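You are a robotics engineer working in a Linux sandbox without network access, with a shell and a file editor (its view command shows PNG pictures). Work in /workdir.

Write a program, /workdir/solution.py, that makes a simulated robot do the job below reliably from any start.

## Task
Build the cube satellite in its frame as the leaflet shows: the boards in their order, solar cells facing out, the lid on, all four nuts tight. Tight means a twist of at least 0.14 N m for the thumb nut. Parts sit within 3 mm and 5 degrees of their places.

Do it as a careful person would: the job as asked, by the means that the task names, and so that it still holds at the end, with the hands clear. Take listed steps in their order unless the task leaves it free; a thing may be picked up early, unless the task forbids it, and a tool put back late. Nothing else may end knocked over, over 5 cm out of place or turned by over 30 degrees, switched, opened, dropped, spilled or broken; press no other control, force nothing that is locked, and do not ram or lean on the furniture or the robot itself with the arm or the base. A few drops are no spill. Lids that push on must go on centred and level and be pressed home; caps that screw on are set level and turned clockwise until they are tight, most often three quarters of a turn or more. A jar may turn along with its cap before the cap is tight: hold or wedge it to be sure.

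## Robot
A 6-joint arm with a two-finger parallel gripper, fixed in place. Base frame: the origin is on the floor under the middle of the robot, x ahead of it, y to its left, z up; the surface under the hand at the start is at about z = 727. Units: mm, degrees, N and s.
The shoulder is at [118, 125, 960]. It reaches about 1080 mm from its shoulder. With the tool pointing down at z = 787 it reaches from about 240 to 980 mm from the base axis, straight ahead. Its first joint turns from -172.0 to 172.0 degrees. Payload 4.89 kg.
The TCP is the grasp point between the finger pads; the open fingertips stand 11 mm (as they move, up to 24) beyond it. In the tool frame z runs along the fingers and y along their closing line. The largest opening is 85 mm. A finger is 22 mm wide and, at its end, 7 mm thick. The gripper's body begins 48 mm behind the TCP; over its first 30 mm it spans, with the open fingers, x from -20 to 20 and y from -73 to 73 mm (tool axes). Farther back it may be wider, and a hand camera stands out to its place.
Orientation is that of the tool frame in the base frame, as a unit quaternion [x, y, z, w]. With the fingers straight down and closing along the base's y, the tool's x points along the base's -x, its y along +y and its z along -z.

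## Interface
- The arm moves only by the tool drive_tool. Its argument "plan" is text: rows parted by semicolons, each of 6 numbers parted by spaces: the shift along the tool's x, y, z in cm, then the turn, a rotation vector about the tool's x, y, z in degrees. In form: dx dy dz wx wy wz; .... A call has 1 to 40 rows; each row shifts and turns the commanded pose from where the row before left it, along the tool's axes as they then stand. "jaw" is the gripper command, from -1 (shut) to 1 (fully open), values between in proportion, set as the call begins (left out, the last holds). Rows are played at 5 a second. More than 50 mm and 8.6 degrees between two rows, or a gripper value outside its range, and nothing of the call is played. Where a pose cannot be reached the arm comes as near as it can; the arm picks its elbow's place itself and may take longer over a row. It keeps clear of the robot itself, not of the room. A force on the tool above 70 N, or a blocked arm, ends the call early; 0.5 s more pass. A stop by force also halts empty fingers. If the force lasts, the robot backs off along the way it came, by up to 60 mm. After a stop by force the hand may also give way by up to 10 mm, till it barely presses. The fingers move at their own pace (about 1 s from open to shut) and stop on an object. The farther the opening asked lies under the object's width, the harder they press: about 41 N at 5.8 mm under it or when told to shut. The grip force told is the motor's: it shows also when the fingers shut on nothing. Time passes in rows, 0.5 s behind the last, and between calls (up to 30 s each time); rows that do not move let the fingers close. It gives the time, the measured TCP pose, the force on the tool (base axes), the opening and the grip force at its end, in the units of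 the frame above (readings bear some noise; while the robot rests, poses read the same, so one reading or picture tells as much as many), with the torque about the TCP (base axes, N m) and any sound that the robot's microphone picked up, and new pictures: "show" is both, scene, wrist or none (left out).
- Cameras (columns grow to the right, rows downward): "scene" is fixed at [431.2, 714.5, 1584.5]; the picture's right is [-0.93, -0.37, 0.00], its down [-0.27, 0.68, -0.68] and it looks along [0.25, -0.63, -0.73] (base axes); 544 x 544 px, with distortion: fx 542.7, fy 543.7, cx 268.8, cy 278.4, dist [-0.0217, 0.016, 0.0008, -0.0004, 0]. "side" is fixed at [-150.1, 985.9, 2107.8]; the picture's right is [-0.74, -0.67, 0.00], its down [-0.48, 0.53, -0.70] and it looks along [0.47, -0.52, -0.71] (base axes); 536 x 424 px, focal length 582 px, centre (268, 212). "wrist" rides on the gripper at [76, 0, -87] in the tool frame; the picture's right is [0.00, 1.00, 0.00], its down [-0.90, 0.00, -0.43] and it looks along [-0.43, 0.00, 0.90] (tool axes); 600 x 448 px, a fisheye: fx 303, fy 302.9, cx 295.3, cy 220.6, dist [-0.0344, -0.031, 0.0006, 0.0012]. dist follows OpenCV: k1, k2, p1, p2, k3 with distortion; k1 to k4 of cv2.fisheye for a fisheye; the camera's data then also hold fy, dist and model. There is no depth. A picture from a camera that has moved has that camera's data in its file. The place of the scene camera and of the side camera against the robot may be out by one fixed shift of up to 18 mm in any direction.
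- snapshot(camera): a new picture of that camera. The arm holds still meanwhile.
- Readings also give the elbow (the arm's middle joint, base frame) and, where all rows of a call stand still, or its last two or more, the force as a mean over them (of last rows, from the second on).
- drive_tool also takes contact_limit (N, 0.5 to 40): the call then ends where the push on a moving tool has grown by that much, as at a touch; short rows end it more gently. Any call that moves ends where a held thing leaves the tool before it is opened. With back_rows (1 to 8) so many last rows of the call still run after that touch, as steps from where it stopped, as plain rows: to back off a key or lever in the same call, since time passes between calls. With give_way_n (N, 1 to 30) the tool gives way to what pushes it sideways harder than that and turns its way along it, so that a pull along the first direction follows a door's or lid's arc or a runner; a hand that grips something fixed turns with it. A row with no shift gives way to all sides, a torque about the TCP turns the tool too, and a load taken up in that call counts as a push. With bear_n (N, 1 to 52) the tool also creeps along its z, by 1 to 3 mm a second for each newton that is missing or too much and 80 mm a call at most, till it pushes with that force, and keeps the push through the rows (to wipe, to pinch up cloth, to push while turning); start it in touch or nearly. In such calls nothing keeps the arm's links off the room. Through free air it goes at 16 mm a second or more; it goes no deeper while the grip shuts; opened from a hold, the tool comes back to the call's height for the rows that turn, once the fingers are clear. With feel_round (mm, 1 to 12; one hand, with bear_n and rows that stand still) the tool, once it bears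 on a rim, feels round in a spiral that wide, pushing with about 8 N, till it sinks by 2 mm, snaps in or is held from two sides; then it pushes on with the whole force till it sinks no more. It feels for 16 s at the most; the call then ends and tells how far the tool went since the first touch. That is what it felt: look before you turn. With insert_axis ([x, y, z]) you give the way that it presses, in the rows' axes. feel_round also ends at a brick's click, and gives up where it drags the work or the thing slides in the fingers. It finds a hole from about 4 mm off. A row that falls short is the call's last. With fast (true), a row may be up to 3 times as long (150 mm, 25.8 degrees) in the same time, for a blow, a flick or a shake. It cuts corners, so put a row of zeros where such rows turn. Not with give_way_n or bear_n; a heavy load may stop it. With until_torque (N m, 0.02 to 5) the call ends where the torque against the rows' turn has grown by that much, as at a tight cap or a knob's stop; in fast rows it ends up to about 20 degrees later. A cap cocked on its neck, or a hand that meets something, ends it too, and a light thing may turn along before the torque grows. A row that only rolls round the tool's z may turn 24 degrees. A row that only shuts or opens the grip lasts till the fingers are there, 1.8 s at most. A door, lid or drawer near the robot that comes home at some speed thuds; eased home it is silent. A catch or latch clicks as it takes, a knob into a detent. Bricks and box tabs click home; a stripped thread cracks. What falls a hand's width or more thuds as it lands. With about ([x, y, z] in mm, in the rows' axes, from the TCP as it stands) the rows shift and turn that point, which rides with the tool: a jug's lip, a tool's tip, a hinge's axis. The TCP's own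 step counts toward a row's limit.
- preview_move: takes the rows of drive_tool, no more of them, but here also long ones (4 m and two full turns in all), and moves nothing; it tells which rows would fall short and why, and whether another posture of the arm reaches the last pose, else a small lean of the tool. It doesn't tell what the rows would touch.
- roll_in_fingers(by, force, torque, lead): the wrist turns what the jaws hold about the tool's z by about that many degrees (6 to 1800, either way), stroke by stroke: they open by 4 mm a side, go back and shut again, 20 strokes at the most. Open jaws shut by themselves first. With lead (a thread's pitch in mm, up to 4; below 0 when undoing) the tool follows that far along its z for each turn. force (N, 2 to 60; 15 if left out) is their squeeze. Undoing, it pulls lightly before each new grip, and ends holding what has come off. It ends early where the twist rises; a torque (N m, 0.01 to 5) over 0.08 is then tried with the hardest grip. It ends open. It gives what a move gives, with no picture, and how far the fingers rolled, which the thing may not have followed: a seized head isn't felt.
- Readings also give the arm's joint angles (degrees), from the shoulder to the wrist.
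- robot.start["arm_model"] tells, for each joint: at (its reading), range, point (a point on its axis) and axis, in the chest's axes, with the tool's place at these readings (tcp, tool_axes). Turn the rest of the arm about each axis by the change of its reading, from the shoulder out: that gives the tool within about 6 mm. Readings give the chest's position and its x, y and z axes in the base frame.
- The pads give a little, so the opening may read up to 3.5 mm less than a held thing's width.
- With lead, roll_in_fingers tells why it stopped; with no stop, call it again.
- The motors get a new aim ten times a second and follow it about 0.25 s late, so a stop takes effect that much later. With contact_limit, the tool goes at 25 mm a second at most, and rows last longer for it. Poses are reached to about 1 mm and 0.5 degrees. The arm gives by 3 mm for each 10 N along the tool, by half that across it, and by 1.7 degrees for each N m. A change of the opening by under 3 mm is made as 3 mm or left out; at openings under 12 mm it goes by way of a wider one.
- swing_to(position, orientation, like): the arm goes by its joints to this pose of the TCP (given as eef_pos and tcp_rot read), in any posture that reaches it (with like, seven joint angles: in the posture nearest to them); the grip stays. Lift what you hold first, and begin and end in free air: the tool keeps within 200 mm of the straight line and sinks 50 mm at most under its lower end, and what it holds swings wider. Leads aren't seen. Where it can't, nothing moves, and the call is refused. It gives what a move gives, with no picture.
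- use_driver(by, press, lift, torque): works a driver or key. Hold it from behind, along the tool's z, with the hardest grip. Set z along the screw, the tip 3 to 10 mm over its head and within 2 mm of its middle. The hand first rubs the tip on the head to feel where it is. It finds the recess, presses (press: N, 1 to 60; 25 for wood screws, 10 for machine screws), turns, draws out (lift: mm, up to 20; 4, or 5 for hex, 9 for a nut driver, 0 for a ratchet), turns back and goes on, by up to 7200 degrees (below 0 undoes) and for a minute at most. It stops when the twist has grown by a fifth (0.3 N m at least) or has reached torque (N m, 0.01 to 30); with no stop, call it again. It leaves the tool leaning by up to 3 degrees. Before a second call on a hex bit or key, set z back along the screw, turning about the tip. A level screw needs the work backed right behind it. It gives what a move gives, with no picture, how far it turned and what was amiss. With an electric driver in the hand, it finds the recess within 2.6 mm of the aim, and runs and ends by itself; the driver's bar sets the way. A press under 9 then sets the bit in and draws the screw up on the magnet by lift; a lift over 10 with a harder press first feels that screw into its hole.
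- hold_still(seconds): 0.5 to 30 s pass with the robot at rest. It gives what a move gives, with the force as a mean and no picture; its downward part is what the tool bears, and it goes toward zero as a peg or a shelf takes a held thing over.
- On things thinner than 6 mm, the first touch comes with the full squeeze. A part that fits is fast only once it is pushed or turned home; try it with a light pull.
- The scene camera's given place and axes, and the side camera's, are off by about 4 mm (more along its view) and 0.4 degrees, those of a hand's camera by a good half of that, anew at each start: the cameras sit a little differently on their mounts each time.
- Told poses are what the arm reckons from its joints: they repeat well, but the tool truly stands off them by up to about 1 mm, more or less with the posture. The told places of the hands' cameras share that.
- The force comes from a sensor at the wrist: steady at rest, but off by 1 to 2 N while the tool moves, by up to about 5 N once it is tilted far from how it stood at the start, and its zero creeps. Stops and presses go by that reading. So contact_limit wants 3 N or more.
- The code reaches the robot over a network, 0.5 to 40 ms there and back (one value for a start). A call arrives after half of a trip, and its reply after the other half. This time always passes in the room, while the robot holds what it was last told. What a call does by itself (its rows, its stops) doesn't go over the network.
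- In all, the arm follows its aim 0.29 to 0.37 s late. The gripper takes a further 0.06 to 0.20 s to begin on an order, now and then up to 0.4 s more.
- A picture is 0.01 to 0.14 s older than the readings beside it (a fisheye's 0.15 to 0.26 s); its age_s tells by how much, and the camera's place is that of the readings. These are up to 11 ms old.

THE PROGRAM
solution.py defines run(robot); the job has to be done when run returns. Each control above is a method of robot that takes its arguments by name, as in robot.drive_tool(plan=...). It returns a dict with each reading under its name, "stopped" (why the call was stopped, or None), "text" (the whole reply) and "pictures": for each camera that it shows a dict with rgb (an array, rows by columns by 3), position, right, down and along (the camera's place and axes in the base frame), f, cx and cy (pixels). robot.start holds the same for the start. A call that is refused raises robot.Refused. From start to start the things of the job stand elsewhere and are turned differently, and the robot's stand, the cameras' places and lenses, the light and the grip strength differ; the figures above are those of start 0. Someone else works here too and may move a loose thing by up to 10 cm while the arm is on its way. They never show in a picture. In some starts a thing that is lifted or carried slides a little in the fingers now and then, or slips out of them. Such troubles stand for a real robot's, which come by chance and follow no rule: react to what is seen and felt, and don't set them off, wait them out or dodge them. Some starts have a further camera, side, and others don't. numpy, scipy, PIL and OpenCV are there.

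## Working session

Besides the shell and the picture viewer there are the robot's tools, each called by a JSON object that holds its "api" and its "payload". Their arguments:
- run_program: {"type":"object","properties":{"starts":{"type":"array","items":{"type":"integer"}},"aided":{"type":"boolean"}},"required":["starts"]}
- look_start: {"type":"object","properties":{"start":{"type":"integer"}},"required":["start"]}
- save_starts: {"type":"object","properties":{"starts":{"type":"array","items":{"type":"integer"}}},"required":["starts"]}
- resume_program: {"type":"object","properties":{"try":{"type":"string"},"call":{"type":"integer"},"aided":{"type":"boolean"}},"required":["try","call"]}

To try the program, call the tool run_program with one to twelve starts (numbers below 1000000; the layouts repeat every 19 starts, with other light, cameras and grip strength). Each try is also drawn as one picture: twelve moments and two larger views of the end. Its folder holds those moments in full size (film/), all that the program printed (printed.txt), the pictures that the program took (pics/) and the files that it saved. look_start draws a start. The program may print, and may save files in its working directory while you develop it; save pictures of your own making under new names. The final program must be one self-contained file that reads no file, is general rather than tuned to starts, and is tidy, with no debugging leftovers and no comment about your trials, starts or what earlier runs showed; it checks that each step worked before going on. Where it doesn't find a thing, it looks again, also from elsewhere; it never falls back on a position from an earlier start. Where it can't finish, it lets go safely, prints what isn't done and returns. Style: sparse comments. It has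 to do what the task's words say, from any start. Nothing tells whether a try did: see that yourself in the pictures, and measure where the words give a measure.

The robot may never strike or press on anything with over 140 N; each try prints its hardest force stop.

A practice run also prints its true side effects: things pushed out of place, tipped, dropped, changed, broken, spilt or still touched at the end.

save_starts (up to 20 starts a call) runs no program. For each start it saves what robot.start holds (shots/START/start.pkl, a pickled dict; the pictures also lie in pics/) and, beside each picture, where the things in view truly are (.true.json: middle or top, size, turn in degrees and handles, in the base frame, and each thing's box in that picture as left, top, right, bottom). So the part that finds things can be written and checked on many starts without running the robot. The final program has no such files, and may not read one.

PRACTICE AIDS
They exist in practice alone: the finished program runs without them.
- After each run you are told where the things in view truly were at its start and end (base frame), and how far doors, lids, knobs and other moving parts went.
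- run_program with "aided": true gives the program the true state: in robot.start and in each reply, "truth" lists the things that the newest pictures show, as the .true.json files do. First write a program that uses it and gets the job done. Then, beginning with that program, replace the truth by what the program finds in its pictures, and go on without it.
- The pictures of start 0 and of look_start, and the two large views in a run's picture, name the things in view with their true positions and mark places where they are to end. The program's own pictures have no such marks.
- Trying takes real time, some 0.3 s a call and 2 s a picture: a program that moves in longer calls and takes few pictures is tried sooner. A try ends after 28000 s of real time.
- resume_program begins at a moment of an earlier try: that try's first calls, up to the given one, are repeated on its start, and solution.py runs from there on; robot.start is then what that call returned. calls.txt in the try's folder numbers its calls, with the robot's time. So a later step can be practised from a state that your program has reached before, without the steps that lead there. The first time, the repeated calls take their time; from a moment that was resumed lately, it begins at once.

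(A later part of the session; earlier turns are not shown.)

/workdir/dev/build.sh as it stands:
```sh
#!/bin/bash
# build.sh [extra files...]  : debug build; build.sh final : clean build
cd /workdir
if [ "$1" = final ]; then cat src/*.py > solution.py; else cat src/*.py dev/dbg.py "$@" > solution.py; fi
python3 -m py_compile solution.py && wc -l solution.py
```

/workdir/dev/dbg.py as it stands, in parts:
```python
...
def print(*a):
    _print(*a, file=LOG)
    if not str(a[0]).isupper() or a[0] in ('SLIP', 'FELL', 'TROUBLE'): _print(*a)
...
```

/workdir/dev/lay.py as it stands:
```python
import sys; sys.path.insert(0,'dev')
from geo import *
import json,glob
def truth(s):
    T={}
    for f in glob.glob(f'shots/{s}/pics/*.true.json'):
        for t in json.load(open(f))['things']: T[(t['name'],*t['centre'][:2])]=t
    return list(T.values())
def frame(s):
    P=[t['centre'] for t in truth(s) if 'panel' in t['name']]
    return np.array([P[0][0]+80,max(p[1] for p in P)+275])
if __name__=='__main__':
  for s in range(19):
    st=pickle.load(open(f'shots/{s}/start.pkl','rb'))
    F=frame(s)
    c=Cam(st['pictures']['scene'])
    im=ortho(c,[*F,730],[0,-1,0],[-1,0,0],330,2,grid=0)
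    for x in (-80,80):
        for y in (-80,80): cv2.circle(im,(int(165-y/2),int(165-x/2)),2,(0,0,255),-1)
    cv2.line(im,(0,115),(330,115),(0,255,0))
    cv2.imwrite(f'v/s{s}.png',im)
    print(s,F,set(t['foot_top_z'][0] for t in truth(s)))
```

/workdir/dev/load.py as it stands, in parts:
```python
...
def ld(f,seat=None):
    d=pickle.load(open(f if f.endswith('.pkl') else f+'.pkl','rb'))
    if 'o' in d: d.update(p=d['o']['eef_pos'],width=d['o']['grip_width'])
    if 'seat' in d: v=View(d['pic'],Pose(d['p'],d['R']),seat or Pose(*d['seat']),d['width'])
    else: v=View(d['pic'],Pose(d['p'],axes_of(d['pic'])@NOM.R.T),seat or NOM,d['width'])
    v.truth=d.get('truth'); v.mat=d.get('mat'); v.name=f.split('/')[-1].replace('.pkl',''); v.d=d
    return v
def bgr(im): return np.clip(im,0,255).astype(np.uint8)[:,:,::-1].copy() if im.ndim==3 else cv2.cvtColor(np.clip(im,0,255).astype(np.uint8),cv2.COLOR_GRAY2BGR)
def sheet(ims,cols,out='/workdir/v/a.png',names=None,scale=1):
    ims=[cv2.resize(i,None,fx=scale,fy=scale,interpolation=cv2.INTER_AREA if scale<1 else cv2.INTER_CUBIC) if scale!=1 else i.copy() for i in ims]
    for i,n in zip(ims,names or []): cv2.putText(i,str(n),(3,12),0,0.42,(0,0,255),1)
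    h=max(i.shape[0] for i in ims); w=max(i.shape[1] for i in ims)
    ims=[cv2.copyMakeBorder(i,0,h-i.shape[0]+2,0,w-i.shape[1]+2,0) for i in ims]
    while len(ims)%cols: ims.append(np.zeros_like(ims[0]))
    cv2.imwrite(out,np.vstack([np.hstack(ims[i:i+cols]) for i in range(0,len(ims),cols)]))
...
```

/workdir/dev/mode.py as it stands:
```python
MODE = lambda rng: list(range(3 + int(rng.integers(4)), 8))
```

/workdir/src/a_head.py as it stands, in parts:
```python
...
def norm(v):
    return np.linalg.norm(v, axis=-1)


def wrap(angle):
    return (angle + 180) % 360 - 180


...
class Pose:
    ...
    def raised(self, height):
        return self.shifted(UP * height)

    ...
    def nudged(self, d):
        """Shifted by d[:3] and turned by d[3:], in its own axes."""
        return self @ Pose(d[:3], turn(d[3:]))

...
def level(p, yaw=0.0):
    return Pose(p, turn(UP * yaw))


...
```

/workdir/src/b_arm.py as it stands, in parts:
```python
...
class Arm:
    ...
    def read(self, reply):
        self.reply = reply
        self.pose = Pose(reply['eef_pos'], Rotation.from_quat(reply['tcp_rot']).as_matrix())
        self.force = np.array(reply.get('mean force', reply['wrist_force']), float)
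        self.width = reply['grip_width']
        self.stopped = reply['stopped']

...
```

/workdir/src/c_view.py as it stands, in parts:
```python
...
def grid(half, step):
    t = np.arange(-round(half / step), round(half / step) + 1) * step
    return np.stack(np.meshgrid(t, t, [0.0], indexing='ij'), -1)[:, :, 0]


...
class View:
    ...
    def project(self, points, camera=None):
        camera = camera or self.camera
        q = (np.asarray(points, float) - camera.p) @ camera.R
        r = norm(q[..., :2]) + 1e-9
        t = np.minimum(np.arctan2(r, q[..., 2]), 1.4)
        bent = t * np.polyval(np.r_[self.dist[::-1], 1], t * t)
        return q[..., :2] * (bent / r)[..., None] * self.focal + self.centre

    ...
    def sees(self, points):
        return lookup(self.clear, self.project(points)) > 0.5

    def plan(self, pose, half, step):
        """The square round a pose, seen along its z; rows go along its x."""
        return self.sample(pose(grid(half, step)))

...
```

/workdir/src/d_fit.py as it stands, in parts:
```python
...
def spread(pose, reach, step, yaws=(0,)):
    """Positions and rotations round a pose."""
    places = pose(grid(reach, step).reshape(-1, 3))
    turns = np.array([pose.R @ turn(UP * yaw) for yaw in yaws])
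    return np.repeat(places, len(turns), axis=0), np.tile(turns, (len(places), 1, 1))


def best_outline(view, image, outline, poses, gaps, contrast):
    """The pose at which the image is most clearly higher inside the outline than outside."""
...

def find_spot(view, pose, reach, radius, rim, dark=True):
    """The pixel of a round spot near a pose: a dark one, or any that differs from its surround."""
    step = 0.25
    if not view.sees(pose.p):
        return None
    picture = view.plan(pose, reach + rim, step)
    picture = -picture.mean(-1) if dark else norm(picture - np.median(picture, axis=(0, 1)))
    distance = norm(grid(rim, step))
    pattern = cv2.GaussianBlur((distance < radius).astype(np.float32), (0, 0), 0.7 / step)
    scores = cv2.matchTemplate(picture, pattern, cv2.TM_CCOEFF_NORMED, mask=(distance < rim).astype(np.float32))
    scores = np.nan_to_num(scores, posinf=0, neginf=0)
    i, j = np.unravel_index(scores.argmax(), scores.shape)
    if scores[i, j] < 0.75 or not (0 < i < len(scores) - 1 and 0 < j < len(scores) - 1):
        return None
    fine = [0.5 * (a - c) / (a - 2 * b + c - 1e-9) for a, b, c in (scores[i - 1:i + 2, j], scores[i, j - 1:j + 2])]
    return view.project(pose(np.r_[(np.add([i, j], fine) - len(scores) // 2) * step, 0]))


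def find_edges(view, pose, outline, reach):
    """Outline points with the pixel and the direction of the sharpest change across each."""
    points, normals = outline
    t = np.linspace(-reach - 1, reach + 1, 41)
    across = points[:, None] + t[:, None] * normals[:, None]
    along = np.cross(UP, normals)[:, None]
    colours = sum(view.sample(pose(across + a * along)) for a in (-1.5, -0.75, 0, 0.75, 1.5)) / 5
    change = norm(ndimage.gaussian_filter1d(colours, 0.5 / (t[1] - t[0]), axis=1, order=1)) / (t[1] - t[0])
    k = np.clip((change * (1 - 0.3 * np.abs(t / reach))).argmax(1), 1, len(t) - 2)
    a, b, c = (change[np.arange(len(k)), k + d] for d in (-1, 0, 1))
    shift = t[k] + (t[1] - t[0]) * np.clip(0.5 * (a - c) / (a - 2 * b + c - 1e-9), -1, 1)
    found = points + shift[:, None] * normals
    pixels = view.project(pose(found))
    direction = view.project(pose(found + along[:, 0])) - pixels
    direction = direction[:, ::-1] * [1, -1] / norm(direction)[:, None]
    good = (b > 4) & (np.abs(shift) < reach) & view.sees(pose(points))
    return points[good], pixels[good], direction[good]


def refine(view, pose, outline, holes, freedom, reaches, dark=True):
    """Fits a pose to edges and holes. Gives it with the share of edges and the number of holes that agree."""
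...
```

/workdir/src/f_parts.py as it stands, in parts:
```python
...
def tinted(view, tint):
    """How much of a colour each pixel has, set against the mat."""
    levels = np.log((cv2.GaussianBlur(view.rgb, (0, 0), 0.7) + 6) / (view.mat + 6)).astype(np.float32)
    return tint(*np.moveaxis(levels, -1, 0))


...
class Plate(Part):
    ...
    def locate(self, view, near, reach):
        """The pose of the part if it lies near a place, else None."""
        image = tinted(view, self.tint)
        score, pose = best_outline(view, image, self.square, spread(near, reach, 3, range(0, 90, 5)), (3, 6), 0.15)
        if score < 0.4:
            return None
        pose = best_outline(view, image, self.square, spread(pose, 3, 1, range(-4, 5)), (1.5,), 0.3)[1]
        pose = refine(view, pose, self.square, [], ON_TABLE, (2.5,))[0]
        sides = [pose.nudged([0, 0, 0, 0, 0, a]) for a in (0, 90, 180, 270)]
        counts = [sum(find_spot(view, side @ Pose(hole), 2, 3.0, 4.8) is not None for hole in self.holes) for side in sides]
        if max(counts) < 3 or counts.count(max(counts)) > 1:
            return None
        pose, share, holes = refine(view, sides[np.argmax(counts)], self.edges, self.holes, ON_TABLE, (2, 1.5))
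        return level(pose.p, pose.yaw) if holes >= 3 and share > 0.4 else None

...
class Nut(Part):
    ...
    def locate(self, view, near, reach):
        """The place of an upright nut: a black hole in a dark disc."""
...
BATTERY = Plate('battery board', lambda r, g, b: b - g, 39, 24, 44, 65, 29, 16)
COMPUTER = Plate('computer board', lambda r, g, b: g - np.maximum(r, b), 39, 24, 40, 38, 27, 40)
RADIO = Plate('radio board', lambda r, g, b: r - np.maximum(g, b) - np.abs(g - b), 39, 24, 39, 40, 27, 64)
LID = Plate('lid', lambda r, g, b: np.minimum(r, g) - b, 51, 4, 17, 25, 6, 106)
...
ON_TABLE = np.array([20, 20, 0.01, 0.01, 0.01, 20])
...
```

```bash
cd /workdir && tail -n 22 runs/025_start1/log.txt | cut -c1-220; for s in 0 2 3; do echo; echo == $s; grep -n -B14 -m1 "Trying again" runs/025_start$s/log.txt | cut -c1-250; done
```

```text
71.6 fit>take>find>glance>look_from>travel>drive p [850.7 286.8 892.3] a [-0.1 -0.2 10.7] F [ 0.1 -0.5  0.7] M [0.08, 0.02, 0.01] w 85.1 g 0.1 
72.7 fit>take>find>glance>look_from>look>look>drive p [850.7 286.8 892.2] a [ 0.  -0.2 10.7] F [ 0.2 -0.4  0.6] M [0.09, 0.01, 0.0] w 85.1 g 0.0 
   PIC 018_glance
Trying again: no battery board was found.
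73.7 recover>grip>drive p [850.7 286.7 892.1] a [ 0.  -0.2 10.7] F [ 0.2 -0.4  0.6] M [0.08, -0.01, 0.0] w 85.1 g 0.1 
75.0 recover>drive p [850.7 286.8 937.7] a [ 0.  -0.2 10.7] F [ 0.  -0.1  0.5] M [0.03, 0.0, -0.03] w 85.1 g 0.0 
Trying again: no battery board was found.
75.9 recover>grip>drive p [850.8 286.9 937.4] a [ 0.  -0.2 10.7] F [ 0.  -0.3  0.3] M [0.03, -0.05, -0.03] w 85.1 g 0.1 
77.2 recover>drive p [851.3 287.2 982.5] a [ 0.  -0.3 10.7] F [ 0.2 -1.   0. ] M [0.15, 0.04, -0.03] w 85.1 g 0.0 
Trying again: no battery board was found.
78.1 recover>grip>drive p [851.2 287.2 982.2] a [ 0.  -0.2 10.7] F [ 0.2 -0.9  0.1] M [0.12, 0.02, -0.02] w 85.1 g 0.0 
79.4 recover>drive p [ 850.8  287.2 1027.1] a [ 0.  -0.3 10.7] F [-0.4  0.1 -0.2] M [0.0, -0.05, -0.02] w 85.1 g 0.2 
Trying again: no battery board was found.
80.3 recover>grip>drive p [ 850.8  287.2 1027.2] a [ 0.  -0.2 10.7] F [-0.4 -0.  -0.1] M [0.01, -0.07, -0.04] w 85.1 g 0.0 
81.6 recover>drive p [ 850.2  286.5 1072.1] a [ 0.  -0.3 10.7] F [-0.1  0.1  0.4] M [0.0, -0.01, -0.02] w 85.1 g 0.0 
Trying again: no battery board was found.
82.5 recover>grip>drive p [ 850.2  286.5 1072.1] a [ 0.  -0.2 10.7] F [-0.2 -0.   0.4] M [0.03, 0.01, -0.02] w 85.1 g 0.0 
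83.8 recover>drive p [ 850.3  287.2 1117.3] a [ 0.5 -4.1 10.7] F [-0.2 -0.6  0.2] M [0.08, -0.01, -0.02] w 85.1 g 0.1 
Trying again: no battery board was found.
84.7 recover>grip>drive p [ 850.3  287.2 1117.4] a [ 0.5 -4.1 10.7] F [-0.1 -0.5  0. ] M [0.09, -0.01, -0.01] w 85.1 g 0.1 
86.0 recover>drive p [ 847.2  286.8 1162.3] a [ 1.4 -8.6 10.7] F [ 0.2 -0.5 -0.2] M [0.08, 0.04, 0.01] w 85.1 g 0.0 
Stopped: no battery board was found. Not done: battery board, computer board, radio board, back panel, left panel, right panel, front panel, lid, nut 1, nut 2, nut 3, nut 4.

== 0
97-138.2 fit>press_home>drive p [813.9  69.4 809.3] a [-0.  -0.1 -0.2] F [-4.6  0.4 16.8] M [0.0, 0.19, -0.02] w 0.0 g 31.0 
98-GAP battery board -0.96
99-139.6 fit>press_home>drive p [814.5  69.9 824.9] a [ 0.   0.1 -0.2] F [-0.4  0.1 -0.3] M [-0.02, -0.05, 0.0] w 12.2 g 0.0 
100-140.7 fit>take>find>glance>look_from>travel>rise>drive p [814.4  69.3 891.2] a [ 0.   0.1 -0.2] F [-0.3 -0.1  0. ] M [0.01, -0.04, -0.01] w 12.2 g 0.1 
101-144.4 fit>take>find>glance>look_from>travel>drive p [755.7 465.  891.7] a [ 0.1 -0.1 24.7] F [0.  0.3 0. ] M [-0.04, 0.01, 0.0] w 85.1 g 0.2 
102-146.2 fit>take>find>glance>look_from>look>look>drive p [755.1 465.9 892. ] a [ 0.2 -0.2 24.8] F [ 0.   0.3 -0. ] M [-0.01, 0.01, -0.01] w 85.1 g 0.1 
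103-   PIC 023_glance
104-147.9 fit>take>pick>look_from>travel>drive p [754.2 469.2 876.6] a [ 0.3  0.  56.1] F [-0.2  0.   0.2] M [0.0, -0.01, 0.0] w 56.2 g 0.0 
105-148.9 fit>take>pick>look_from>look>look>drive p [754.2 469.1 876.6] a [ 0.1  0.1 55.9] F [-0.4 -0.2  0. ] M [0.01, -0.03, 0.0] w 56.2 g 0.1 
106-   PIC 024_pick
107-150.4 fit>take>pick>settle>drive p [755.  469.5 821. ] a [ 0.1  0.1 55.9] F [-0.5  0.2  0. ] M [-0.03, -0.07, 0.01] w 56.2 g 0.0 
108-153.5 fit>take>pick>lower>drive p [754.4 469.2 776. ] a [ 0.1  0.1 55.9] F [-0.6  0.2 -0.1] M [-0.03, -0.08, 0.01] w 56.2 g 0.0 
109-154.9 fit>take>pick>grip>drive p [754.1 469.6 775.1] a [-0.1 -0.1 55.9] F [-0.2  0.1  0.2] M [-0.03, -0.01, -0.01] w 38.0 g 40.6 
110-156.3 fit>enter>carry>travel>rise>drive p [754.6 469.9 824.1] a [-0.1 -0.1 55.9] F [-0.4  0.1  0.1] M [-0.02, -0.06, -0.02] w 3.4 g 1.0 stopped in row 2: the held thing left the tool; the commanded pose is now the measured one
111:Trying again: a part slipped out of the fingers.

== 2
82-GAP battery board -0.75
83-121.6 fit>press_home>drive p [814.4 -29.4 825.6] a [ 0.   0.1 -0. ] F [ 0.3  0.3 -0.5] M [-0.03, 0.04, 0.0] w 12.1 g 0.0 
84-122.7 fit>take>find>glance>look_from>travel>rise>drive p [814.3 -29.6 891.8] a [ 0. -0.  0.] F [0.1 0.3 0.1] M [-0.04, 0.01, -0.01] w 12.1 g 0.0 
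85-124.8 fit>take>find>glance>look_from>travel>drive p [600.5 142.7 891.7] a [-0.   0.1  0.9] F [0.3 0.  0.2] M [0.03, 0.04, 0.03] w 85.1 g 0.1 
86-125.8 fit>take>find>glance>look_from>look>look>drive p [600.9 142.5 891.7] a [0.1 0.2 0.9] F [0.3 0.  0.2] M [0.04, 0.06, 0.01] w 85.1 g 0.1 
87-   PIC 021_glance
88-128.7 fit>take>pick>look_from>travel>drive p [600.8 145.9 876.3] a [ 0.2  0.3 78.6] F [ 0.4 -0.2  0.4] M [0.04, 0.06, 0.01] w 56.3 g 0.1 
89-129.7 fit>take>pick>look_from>look>look>drive p [600.8 146.  876.5] a [ 0.2  0.3 78.6] F [ 0.4 -0.2  0.4] M [0.03, 0.01, 0.02] w 56.3 g 0.1 
90-   PIC 022_pick
91-131.3 fit>take>pick>settle>drive p [600.8 145.8 821.4] a [-0.  -0.3 78.6] F [0.4 0.  0.2] M [0.01, 0.06, 0.01] w 56.3 g 0.1 
92-134.3 fit>take>pick>lower>drive p [601.2 146.  775.7] a [-0.  -0.3 78.6] F [-0.2  0.1  0.6] M [-0.01, -0.03, 0.02] w 56.3 g 0.1 
93-135.5 fit>take>pick>grip>drive p [601.3 146.  775.7] a [-0.  -0.3 78.6] F [-0.2  0.1  0.6] M [0.01, 0.01, 0.02] w 38.1 g 22.7 
94-136.6 fit>enter>carry>travel>rise>drive p [601.  145.8 824.6] a [-0.  -0.2 78.6] F [ 0.   0.4 -0.8] M [-0.06, 0.0, -0.01] w 38.1 g 22.7 
95-138.8 fit>enter>carry>travel>drive p [723.1  45.3 905.2] a [ 0.2  0.2 33.5] F [0.  0.4 0.5] M [-0.06, 0.01, 0.0] w 0.0 g 16.5 stopped in row 8: the held thing left the tool; the commanded pose is now the measured one
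96:Trying again: a part slipped out of the fingers.

== 3
69-95.2 fit>take>put_down>release>grip>drive p [695.3 404.4 776.5] a [17.9 -0.2 89.9] F [ 0.3  0.4 -0.1] M [-0.02, 0.04, 0.03] w 81.6 g 0.1 
70-96.8 fit>take>put_down>drive p [695.5 390.2 819.1] a [17.9 -0.2 89.9] F [-0.3  0.5 -0.5] M [-0.03, -0.02, -0.03] w 81.6 g 0.0 
71-97.8 fit>take>find>glance>look_from>travel>rise>drive p [695.5 390.4 821.8] a [17.9 -0.2 89.9] F [ 0.   0.7 -0.3] M [-0.06, 0.01, -0.02] w 81.6 g 0.0 
72-100.3 fit>take>find>glance>look_from>travel>drive p [695.7 410.2 892.2] a [ 0.3  0.2 22.8] F [-0.4  0.4 -0.3] M [-0.05, -0.07, -0.02] w 85.2 g 0.1 
73-101.3 fit>take>find>glance>look_from>look>look>drive p [695.8 410.1 892.3] a [ 0.3  0.2 23. ] F [-0.5  0.3 -0.6] M [-0.04, -0.09, -0.02] w 85.2 g 0.0 
74-   PIC 020_glance
75-104.0 fit>take>pick>look_from>travel>drive p [695.6 410.4 872.9] a [-0.1  0.2 89.8] F [-0.3  0.1  0.1] M [-0.02, -0.05, 0.01] w 85.2 g 0.1 
76-105.1 fit>take>pick>look_from>look>look>drive p [695.6 410.4 873.1] a [-0.1  0.2 89.7] F [-0.3  0.2  0. ] M [-0.04, -0.04, 0.01] w 85.2 g 0.1 
77-   PIC 021_pick
78-106.7 fit>take>pick>settle>drive p [695.8 410.2 818. ] a [-0.1  0.2 89.7] F [-0.5  0.2 -0.3] M [-0.02, -0.08, 0.01] w 85.2 g 0.1 
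79-109.8 fit>take>pick>lower>drive p [696.  410.1 774. ] a [ 0.2 -0.2 89.7] F [0.4 0.6 0.4] M [-0.1, 0.05, -0.01] w 85.2 g 0.1 
80-111.7 fit>take>pick>grip>drive p [695.9 410.1 774. ] a [ 0.2 -0.2 89.7] F [0.4 0.7 0.4] M [-0.08, 0.06, 0.01] w 64.8 g 32.8 
81-113.1 fit>enter>carry>travel>rise>drive p [695.9 410.3 824.9] a [ 0.2 -0.2 89.7] F [-0.3  0.7 -0.4] M [-0.09, -0.04, -0.02] w 61.2 g 1.2 
82-113.6 fit>enter>carry>travel>drive p [697.1 408.1 824.8] a [ 0.2 -0.2 89.2] F [-0.6  1.3 -0.3] M [-0.17, -0.06, -0.01] w 37.5 g 1.1 stopped in row 1: the held thing left the tool; the commanded pose is now the measured one
83:Trying again: a part slipped out of the fingers.
```

```bash
cd /workdir/dev && cat > t9.py <<'E'
from load import *
v=ld('/workdir/runs/025_start1/018_glance')
near=level([851,287,727.0])
k=BATTERY
image = tinted(v, k.tint)
score, pose = best_outline(v, image, k.square, spread(near, 12, 3, range(0, 90, 5)), (3, 6), 0.15)
print(score,pose.p,pose.yaw)
pose = best_outline(v, image, k.square, spread(pose, 3, 1, range(-4, 5)), (1.5,), 0.3)[1]
pose = refine(v, pose, k.square, [], ON_TABLE, (2.5,))[0]
sides = [pose.nudged([0, 0, 0, 0, 0, a]) for a in (0, 90, 180, 270)]
print([[find_spot(v, side @ Pose(hole), 2, 3.0, 4.8) is not None for hole in k.holes] for side in sides], pose.p, pose.yaw)
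print(v.d['frame'])
sheet([bgr(v.rgb), bgr(v.plan(pose.raised(24),50,0.25))],2)
E
python3 t9.py; grep -n "PIC\|GAP" ../runs/025_start1/log.txt | head -40
```

```text
0.84454226 [851. 284. 727.] 50.00000000000001
[[False, False, False, False], [False, False, False, False], [False, False, False, False], [False, False, False, False]] [848.36 282.36 727.  ] 50.02849318128872
(array([865.01, -30.22, 727.16]), array([[ 1.,  0.,  0.],
       [-0.,  1.,  0.],
       [ 0.,  0.,  1.]]))
3:   PIC 001_find_frame
6:   PIC 002_find_frame
9:   PIC 003_measure_frame
12:   PIC 004_measure_frame
15:   PIC 005_measure_frame
18:   PIC 006_measure_frame
21:   PIC 007_measure_frame
24:   PIC 008_measure_frame
27:   PIC 009_measure_frame
30:   PIC 010_measure_frame
33:   PIC 011_measure_frame
36:   PIC 012_survey
39:   PIC 013_survey
42:   PIC 014_survey
45:   PIC 015_survey
48:   PIC 016_survey
51:   PIC 017_survey
54:   PIC 018_glance
```

View /workdir/v/a.png

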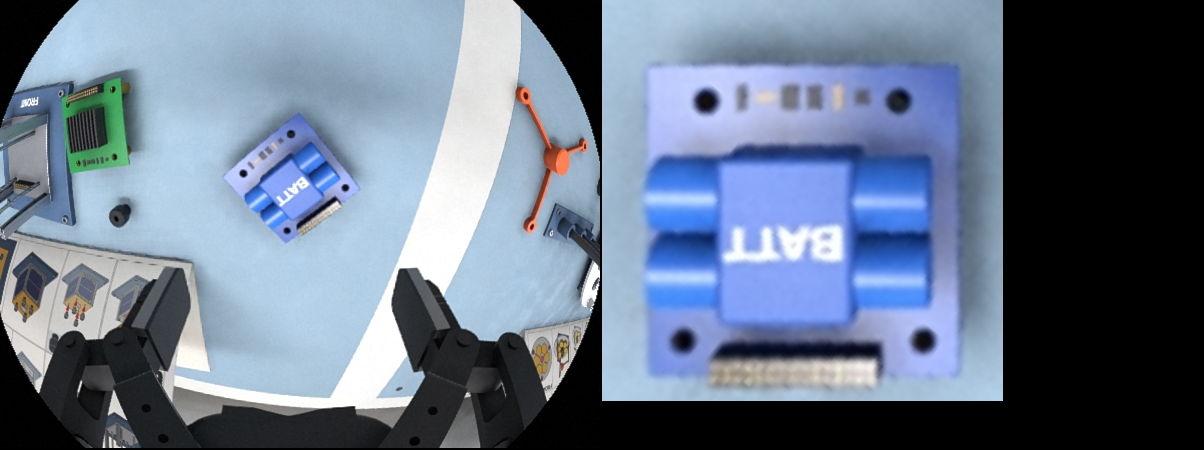

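```bash
cd /workdir && python3 - <<'E'
import re
p='src/d_fit.py'; s=open(p).read()
old=s[s.index('def find_spot('):s.index('def find_edges(')]
new='''def spot_map(view, pose, reach, radius, rim, dark=True, step=0.25):
    """How well each place round a pose matches a round spot: a dark one, or any that differs from its surround."""
    picture = view.plan(pose, reach + rim, step)
    picture = -picture.mean(-1) if dark else norm(picture - np.median(picture, axis=(0, 1)))
    distance = norm(grid(rim, step))
    pattern = cv2.GaussianBlur((distance < radius).astype(np.float32), (0, 0), 0.7 / step)
    scores = cv2.matchTemplate(picture, pattern, cv2.TM_CCOEFF_NORMED, mask=(distance < rim).astype(np.float32))
    return np.nan_to_num(scores, posinf=0, neginf=0) * view.sees(pose.p)


def find_spot(view, pose, *shape):
    """The pixel of a round spot near a pose."""
    scores = spot_map(view, pose, *shape)
    i, j = np.unravel_index(scores.argmax(), scores.shape)
    if scores[i, j] < 0.75 or not (0 < i < len(scores) - 1 and 0 < j < len(scores) - 1):
        return None
    fine = [0.5 * (a - c) / (a - 2 * b + c - 1e-9) for a, b, c in (scores[i - 1:i + 2, j], scores[i, j - 1:j + 2])]
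    return view.project(pose(np.r_[(np.add([i, j], fine) - len(scores) // 2) * 0.25, 0]))


def match_holes(views, pose, holes, reach, dark=True):
    """How many holes show when a pose is shifted to fit them best, and that pose."""
    maps = [np.max([spot_map(view, pose @ Pose(hole), reach, 3.0, 5.0, dark, 0.5) for view in views], axis=0) for hole in holes]
    scores = sum(ndimage.maximum_filter(np.clip((m - 0.55) / 0.3, 0, 1), 3) + 0.1 * m for m in maps)
    cell = np.unravel_index(scores.argmax(), scores.shape)
    return scores[cell], pose @ Pose(grid(reach, 0.5)[cell])


'''
s=s.replace(old,new); open(p,'w').write(s)
p='src/f_parts.py'; s=open(p).read()
old=s[s.index("        sides = [pose.nudged([0, 0, 0, 0, 0, a]) for a in (0, 90, 180, 270)]\n        counts"):s.index("        return level(pose.p, pose.yaw) if holes >= 3")]
new='''        sides = sorted((match_holes([view], pose.nudged([0, 0, 0, 0, 0, a]), self.holes, 7) for a in (0, 90, 180, 270)),
                       key=lambda side: -side[0])
        if sides[0][0] < max(2.7, sides[1][0] + 0.6):
            return None
        pose, share, holes = refine(view, sides[0][1], self.edges, self.holes, ON_TABLE, (2, 1.5))
'''
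s=s.replace(old,new); open(p,'w').write(s)
E
cd dev && cat > t9.py <<'E'
from load import *
K={k.name:k for k in (BATTERY,COMPUTER,RADIO,LID)}
import time
n=0;bad=0;errs=[]
for f in sorted(glob.glob('/workdir/runs/0[12]*/*_glance.pkl')+glob.glob('/workdir/runs/0[12]*/*_pick.pkl')+glob.glob('/workdir/runs/0[12]*/*_find.pkl')):
    v=ld(f)
    if not v.truth or v.mat is None: continue
    T=[(t,k) for t in v.truth for k in K.values() if k.name in t['name'] and norm((t['centre']-v.tool.p)[:2])<15 and t['centre'][2]<752 and t['tilt']<3]
    if not T: continue
    t,k=T[0]
    near=level(np.r_[np.array(t['centre'][:2])+np.random.normal(size=2)*3,v.d['frame'][0][2]])
    p=k.locate(v,near,12); n+=1
    if p is None: print('none',f,k.name); bad+=1; continue
    e=np.r_[(p.p-t['centre'])[:2],wrap(p.yaw-t['yaw']-90)]; errs.append(e)
    if norm(e[:2])>2 or abs(e[2])>2: print(f,k.name,e)
print(n,bad,np.std(errs,axis=0))
E
time python3 t9.py
```

```text
122 0 [0.41 0.44 0.28]
real	0m15.901s
user	0m14.718s
sys	0m0.928s
```

```bash
cd /workdir && echo "MODE = lambda rng: list(range(int(rng.integers(3)), 3))" > dev/mode.py && dev/build.sh dev/collect.py dev/mode.py
```

```text
1381 solution.py
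```

{"api": "run_program", "payload": {"starts": [1,4,5,6,7,8,9,10], "aided": true}}

```text
start 1: the program ran to its end; ended at 232 s after 119 calls; force stops 0; side effects: none; picture: runs/026_start1/film.png
truly, at the start (base frame, mm): battery board middle [851.0, 287.0, 749.0], turned -40.0 degrees; computer board middle [828.0, 100.0, 747.0], turned 102.0 degrees; radio board middle [649.0, -80.0, 746.0], turned 1.0 degrees; solar panel middle [785.0, -305.0, 776.0], turned -180.0 degrees; solar panel middle [785.0, -351.0, 776.0], turned -180.0 degrees; solar panel middle [785.0, -399.0, 776.0], turned 180.0 degrees; solar panel middle [785.0, -445.0, 776.0], turned -180.0 degrees; antenna lid middle [815.0, -195.0, 735.0], turned -119.0 degrees; thumb nut middle [640.0, 132.0, 738.0], turned -72.0 degrees; thumb nut middle [914.0, 127.0, 738.0], turned 22.0 degrees; thumb nut middle [671.0, 195.0, 738.0], turned -134.0 degrees; thumb nut middle [733.0, -72.0, 738.0], turned 47.0 degrees
truly, at the end (base frame, mm): battery board middle [865.0, -30.0, 765.0], turned -90.0 degrees; computer board middle [865.0, -30.0, 787.0], turned -90.0 degrees; radio board middle [753.0, -49.0, 752.0], turned -117.0 degrees; solar panel middle [785.0, -305.0, 776.0], turned -180.0 degrees; solar panel middle [785.0, -351.0, 776.0], turned -180.0 degrees; solar panel middle [785.0, -399.0, 776.0], turned 180.0 degrees; solar panel middle [785.0, -445.0, 776.0], turned -180.0 degrees; antenna lid middle [815.0, -195.0, 735.0], turned -119.0 degrees; thumb nut middle [640.0, 132.0, 738.0], turned -72.0 degrees; thumb nut middle [914.0, 127.0, 738.0], turned 22.0 degrees; thumb nut middle [671.0, 195.0, 738.0], turned -134.0 degrees; thumb nut middle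 [731.0, -73.0, 737.0], turned 45.0 degrees; leaflet middle [1076.0, 5.0, 860.0], turned -84.0 degrees
FELL radio board [-112.  -19.   25.] -117.0 10

start 4: the program ran to its end; ended at 264 s after 143 calls; force stops 0; side effects: none; picture: runs/026_start4/film.png
truly, at the start (base frame, mm): battery board middle [838.0, 143.0, 749.0], turned -177.0 degrees; computer board middle [924.0, 312.0, 747.0], turned -19.0 degrees; radio board middle [759.0, 251.0, 746.0], turned -69.0 degrees; solar panel middle [735.0, -255.0, 776.0], turned 180.0 degrees; solar panel middle [735.0, -301.0, 776.0], turned 180.0 degrees; solar panel middle [735.0, -349.0, 776.0], turned 180.0 degrees; solar panel middle [735.0, -395.0, 776.0], turned 180.0 degrees; antenna lid middle [618.0, -99.0, 735.0], turned -150.0 degrees; thumb nut middle [687.0, 365.0, 738.0], turned -95.0 degrees; thumb nut middle [567.0, 59.0, 738.0], turned 138.0 degrees; thumb nut middle [590.0, 269.0, 738.0], turned 69.0 degrees; thumb nut middle [663.0, 93.0, 738.0], turned -6.0 degrees
truly, at the end (base frame, mm): battery board middle [815.0, 19.0, 765.0], turned -90.0 degrees; computer board middle [884.0, 119.0, 753.0], turned 28.0 degrees; radio board middle [804.0, 242.0, 746.0], turned -48.0 degrees; solar panel middle [735.0, -255.0, 776.0], turned 180.0 degrees; solar panel middle [735.0, -301.0, 776.0], turned 180.0 degrees; solar panel middle [735.0, -349.0, 776.0], turned 180.0 degrees; solar panel middle [735.0, -395.0, 776.0], turned 180.0 degrees; antenna lid middle [618.0, -99.0, 735.0], turned -150.0 degrees; thumb nut middle [687.0, 365.0, 738.0], turned -95.0 degrees; thumb nut middle [567.0, 59.0, 738.0], turned 138.0 degrees; thumb nut middle [590.0, 269.0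, 738.0], turned 69.0 degrees; thumb nut middle [663.0, 93.0, 738.0], turned -6.0 degrees; leaflet middle [1019.0, 14.0, 860.0], turned -90.0 degrees; secondary mirror spider middle [728.0, 625.0, 741.0], turned -90.0 degrees
FELL computer board [66. 98. 27.] 32.0 10
FELL radio board [-12. 222.  20.] -48.0 180

start 5: the program ran to its end; ended at 219 s after 114 calls; force stops 0; side effects: none; picture: runs/026_start5/film.png
truly, at the start (base frame, mm): battery board middle [599.0, 84.0, 749.0], turned 44.0 degrees; computer board middle [785.0, 256.0, 747.0], turned 109.0 degrees; radio board middle [775.0, 123.0, 746.0], turned -157.0 degrees; solar panel middle [685.0, -305.0, 776.0], turned 180.0 degrees; solar panel middle [685.0, -351.0, 776.0], turned 180.0 degrees; solar panel middle [685.0, -399.0, 776.0], turned 180.0 degrees; solar panel middle [685.0, -445.0, 776.0], turned 180.0 degrees; antenna lid middle [765.0, -191.0, 735.0], turned 104.0 degrees; thumb nut middle [667.0, -169.0, 738.0], turned -105.0 degrees; thumb nut middle [495.0, 199.0, 738.0], turned 18.0 degrees; thumb nut middle [619.0, -49.0, 738.0], turned -124.0 degrees; thumb nut middle [478.0, -111.0, 738.0], turned -41.0 degrees
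truly, at the end (base frame, mm): battery board middle [766.0, -30.0, 765.0], turned -90.0 degrees; computer board middle [765.0, -31.0, 787.0], turned -90.0 degrees; radio board middle [761.0, 93.0, 746.0], turned -102.0 degrees; solar panel middle [685.0, -305.0, 776.0], turned 180.0 degrees; solar panel middle [685.0, -351.0, 776.0], turned 180.0 degrees; solar panel middle [685.0, -399.0, 776.0], turned 180.0 degrees; solar panel middle [685.0, -445.0, 776.0], turned 180.0 degrees; antenna lid middle [765.0, -191.0, 735.0], turned 104.0 degrees; thumb nut middle [667.0, -169.0, 738.0], turned -105.0 degrees; thumb nut middle [495.0, 199.0, 738.0], turned 18.0 degrees; thumb nut middle [619.0, -49.0, 738.0], turned -124.0 degrees; thumb nut middle [478.0, -111.0, 738.0], turned -41.0 degrees; leaflet middle [973.0, 54.0, 860.0], turned -89.0 degrees
FELL radio board [ -3. 124.  19.] -102.0 0

start 6: the program ran to its end; ended at 225 s after 118 calls; force stops 0; side effects: none; picture: runs/026_start6/film.png
truly, at the start (base frame, mm): battery board middle [680.0, -124.0, 749.0], turned -100.0 degrees; computer board middle [921.0, 87.0, 747.0], turned 110.0 degrees; radio board middle [731.0, 139.0, 746.0], turned -101.0 degrees; solar panel middle [835.0, -355.0, 776.0], turned -180.0 degrees; solar panel middle [835.0, -401.0, 776.0], turned -180.0 degrees; solar panel middle [835.0, -449.0, 776.0], turned 180.0 degrees; solar panel middle [835.0, -495.0, 776.0], turned -180.0 degrees; antenna lid middle [849.0, -243.0, 735.0], turned 87.0 degrees; thumb nut middle [836.0, 92.0, 738.0], turned -21.0 degrees; thumb nut middle [785.0, -128.0, 738.0], turned -163.0 degrees; thumb nut middle [785.0, 24.0, 738.0], turned -92.0 degrees; thumb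 nut middle [900.0, 213.0, 738.0], turned -6.0 degrees
truly, at the end (base frame, mm): battery board middle [916.0, -80.0, 765.0], turned -90.0 degrees; computer board middle [915.0, -80.0, 787.0], turned -90.0 degrees; radio board middle [905.0, -58.0, 837.0], turned -83.0 degrees; solar panel middle [835.0, -355.0, 776.0], turned -180.0 degrees; solar panel middle [835.0, -401.0, 776.0], turned -180.0 degrees; solar panel middle [835.0, -449.0, 776.0], turned 180.0 degrees; solar panel middle [835.0, -495.0, 776.0], turned -180.0 degrees; antenna lid middle [849.0, -243.0, 735.0], turned 87.0 degrees; thumb nut middle [836.0, 92.0, 738.0], turned -21.0 degrees; thumb nut middle [785.0, -128.0, 738.0], turned -163.0 degrees; thumb nut middle [785.0, 24.0, 738.0], turned -92.0 degrees; thumb nut middle [900.0, 213.0, 738.0], turned -6.0 degrees; leaflet middle [1111.0, -156.0, 860.0], turned -91.0 degrees
FELL radio board [-10.  22. 111.] -83.0 43

start 7: the program ran to its end; ended at 207 s after 108 calls; force stops 0; side effects: cs radio on the floor; picture: runs/026_start7/film.png
truly, at the start (base frame, mm): battery board middle [895.0, 144.0, 749.0], turned 7.0 degrees; computer board middle [695.0, 219.0, 747.0], turned 82.0 degrees; radio board middle [613.0, -144.0, 746.0], turned 103.0 degrees; solar panel middle [785.0, -355.0, 776.0], turned -180.0 degrees; solar panel middle [785.0, -401.0, 776.0], turned -180.0 degrees; solar panel middle [785.0, -449.0, 776.0], turned 180.0 degrees; solar panel middle [785.0, -495.0, 776.0], turned -180.0 degrees; antenna lid middle [693.0, 37.0, 735.0], turned -41.0 degrees; thumb nut middle [933.0, 67.0, 738.0], turned -42.0 degrees; thumb nut middle [729.0, -256.0, 738.0], turned -93.0 degrees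; thumb nut middle [733.0, -186.0, 738.0], turned -21.0 degrees; thumb nut middle [821.0, -238.0, 738.0], turned 122.0 degrees
truly, at the end (base frame, mm): battery board middle [865.0, -80.0, 765.0], turned -90.0 degrees; computer board middle [866.0, -80.0, 787.0], turned -90.0 degrees; radio board middle [451.0, -360.0, 24.0], turned 99.0 degrees; solar panel middle [785.0, -355.0, 776.0], turned -180.0 degrees; solar panel middle [785.0, -401.0, 776.0], turned -180.0 degrees; solar panel middle [785.0, -449.0, 776.0], turned 180.0 degrees; solar panel middle [785.0, -495.0, 776.0], turned -180.0 degrees; antenna lid middle [693.0, 37.0, 735.0], turned -41.0 degrees; thumb nut middle [933.0, 67.0, 738.0], turned -42.0 degrees; thumb nut middle [729.0, -256.0, 738.0], turned -93.0 degrees; thumb nut middle [733.0, -186.0, 738.0], turned -21.0 degrees; thumb nut middle [821.0, -238.0, 738.0], turned 122.0 degrees; leaflet middle [1092.0, -192.0, 860.0], turned -97.0 degrees
FELL radio board [-414. -280. -703.] 99.0 180

start 8: the program ran to its end; ended at 262 s after 135 calls; force stops 0; side effects: none; picture: runs/026_start8/film.png
truly, at the start (base frame, mm): battery board middle [676.0, 550.0, 749.0], turned 114.0 degrees; computer board middle [603.0, 387.0, 747.0], turned -95.0 degrees; radio board middle [673.0, 271.0, 746.0], turned -89.0 degrees; solar panel middle [685.0, -155.0, 776.0], turned 180.0 degrees; solar panel middle [685.0, -201.0, 776.0], turned 180.0 degrees; solar panel middle [685.0, -249.0, 776.0], turned 180.0 degrees; solar panel middle [685.0, -295.0, 776.0], turned 180.0 degrees; antenna lid middle [543.0, -45.0, 735.0], turned 83.0 degrees; thumb nut middle [584.0, 160.0, 738.0], turned -39.0 degrees;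 thumb nut middle [851.0, 311.0, 738.0], turned 91.0 degrees; thumb nut middle [635.0, -34.0, 738.0], turned -152.0 degrees; thumb nut middle [626.0, 169.0, 738.0], turned 154.0 degrees
truly, at the end (base frame, mm): battery board middle [765.0, 119.0, 765.0], turned -90.0 degrees; computer board middle [810.0, 310.0, 750.0], turned -32.0 degrees; radio board middle [761.0, 263.0, 756.0], turned -15.0 degrees; solar panel middle [685.0, -155.0, 776.0], turned 180.0 degrees; solar panel middle [685.0, -201.0, 776.0], turned 180.0 degrees; solar panel middle [685.0, -249.0, 776.0], turned 180.0 degrees; solar panel middle [685.0, -295.0, 776.0], turned 180.0 degrees; antenna lid middle [543.0, -45.0, 735.0], turned 83.0 degrees; thumb nut middle [584.0, 160.0, 738.0], turned -39.0 degrees; thumb nut middle [854.0, 316.0, 738.0], turned 85.0 degrees; thumb nut middle [635.0, -34.0, 738.0], turned -152.0 degrees; thumb nut middle [626.0, 169.0, 738.0], turned 154.0 degrees; leaflet middle [949.0, 42.0, 860.0], turned -88.0 degrees
FELL computer board [ 45. 180.  23.] -14.0 171
FELL radio board [ -4. 143.  29.] -15.0 157

start 9: the program ran to its end; ended at 238 s after 120 calls; force stops 0; side effects: none; picture: runs/026_start9/film.png
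truly, at the start (base frame, mm): battery board middle [746.0, 345.0, 749.0], turned -116.0 degrees; computer board middle [602.0, 509.0, 747.0], turned -147.0 degrees; radio board middle [627.0, 235.0, 746.0], turned 90.0 degrees; solar panel middle [685.0, -155.0, 776.0], turned -180.0 degrees; solar panel middle [685.0, -201.0, 776.0], turned -180.0 degrees; solar panel middle [685.0, -249.0, 776.0], turned 180.0 degrees; solar panel middle [685.0, -295.0, 776.0], turned -180.0 degrees; antenna lid middle [672.0, -62.0, 735.0], turned -108.0 degrees; thumb nut middle [648.0, 42.0, 738.0], turned 33.0 degrees; thumb nut middle [700.0, 213.0, 738.0], turned -100.0 degrees; thumb nut middle [587.0, 138.0, 738.0], turned -18.0 degrees; thumb nut middle [551.0, -65.0, 738.0], turned 156.0 degrees
truly, at the end (base frame, mm): battery board middle [621.0, 358.0, 749.0], turned -177.0 degrees; computer board middle [769.0, -3.0, 747.0], turned -83.0 degrees; radio board middle [560.0, 241.0, 746.0], turned 87.0 degrees; solar panel middle [685.0, -155.0, 776.0], turned -180.0 degrees; solar panel middle [685.0, -201.0, 776.0], turned -180.0 degrees; solar panel middle [685.0, -249.0, 776.0], turned 180.0 degrees; solar panel middle [685.0, -295.0, 776.0], turned -180.0 degrees; antenna lid middle [672.0, -62.0, 735.0], turned -108.0 degrees; thumb nut middle [648.0, 42.0, 738.0], turned 33.0 degrees; thumb nut middle [700.0, 213.0, 738.0], turned -100.0 degrees; thumb nut middle [587.0, 138.0, 738.0], turned -18.0 degrees; thumb nut middle [551.0, -65.0, 738.0], turned 156.0 degrees; leaflet middle [952.0, 118.0, 860.0], turned -83.0 degrees
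FELL battery board [-145.  238.   21.] -177.0 180
FELL computer board [   3. -123.   19.] -83.0 180
SLIP radio board
FELL radio board [-206.  121.   18.] 87.0 0

start 10: the program ran to its end; ended at 244 s after 122 calls; force stops 0; side effects: none; picture: runs/026_start10/film.png
truly, at the start (base frame, mm): battery board middle [712.0, 202.0, 749.0], turned -97.0 degrees; computer board middle [671.0, 382.0, 747.0], turned -138.0 degrees; radio board middle [849.0, 199.0, 746.0], turned -161.0 degrees; solar panel middle [785.0, -255.0, 776.0], turned 180.0 degrees; solar panel middle [785.0, -301.0, 776.0], turned 180.0 degrees; solar panel middle [785.0, -349.0, 776.0], turned 180.0 degrees; solar panel middle [785.0, -395.0, 776.0], turned 180.0 degrees; antenna lid middle [651.0, -243.0, 735.0], turned -169.0 degrees; thumb nut middle [896.0, 388.0, 738.0], turned 126.0 degrees; thumb nut middle [744.0, 120.0, 738.0], turned 159.0 degrees; thumb nut middle [726.0, 18.0, 738.0], turned 131.0 degrees; thumb nut middle [871.0, -189.0, 738.0], turned 21.0 degrees
truly, at the end (base frame, mm): battery board middle [712.0, 308.0, 749.0], turned -146.0 degrees; computer board middle [751.0, 17.0, 749.0], turned 13.0 degrees; radio board middle [889.0, 151.0, 746.0], turned -61.0 degrees; solar panel middle [785.0, -255.0, 776.0], turned 180.0 degrees; solar panel middle [785.0, -301.0, 776.0], turned 180.0 degrees; solar panel middle [785.0, -349.0, 776.0], turned 180.0 degrees; solar panel middle [785.0, -395.0, 776.0], turned 180.0 degrees; antenna lid middle [651.0, -243.0, 735.0], turned -169.0 degrees; thumb nut middle [896.0, 388.0, 738.0], turned 126.0 degrees; thumb nut middle [744.0, 120.0, 738.0], turned 159.0 degrees; thumb nut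 middle [714.0, 14.0, 738.0], turned 172.0 degrees; thumb nut middle [871.0, -189.0, 738.0], turned 21.0 degrees; leaflet middle [1046.0, 114.0, 860.0], turned -82.0 degrees
FELL battery board [-153.  288.   24.] -146.0 180
FELL computer board [-114.   -3.   24.] 13.0 172
FELL radio board [ 24. 131.  21.] -61.0 180
```

```bash
cd /workdir && echo "MODE = lambda rng: list(range(3 + int(rng.integers(4)), 8))" > dev/mode.py && dev/build.sh dev/collect.py dev/mode.py
```

```text
1381 solution.py
```

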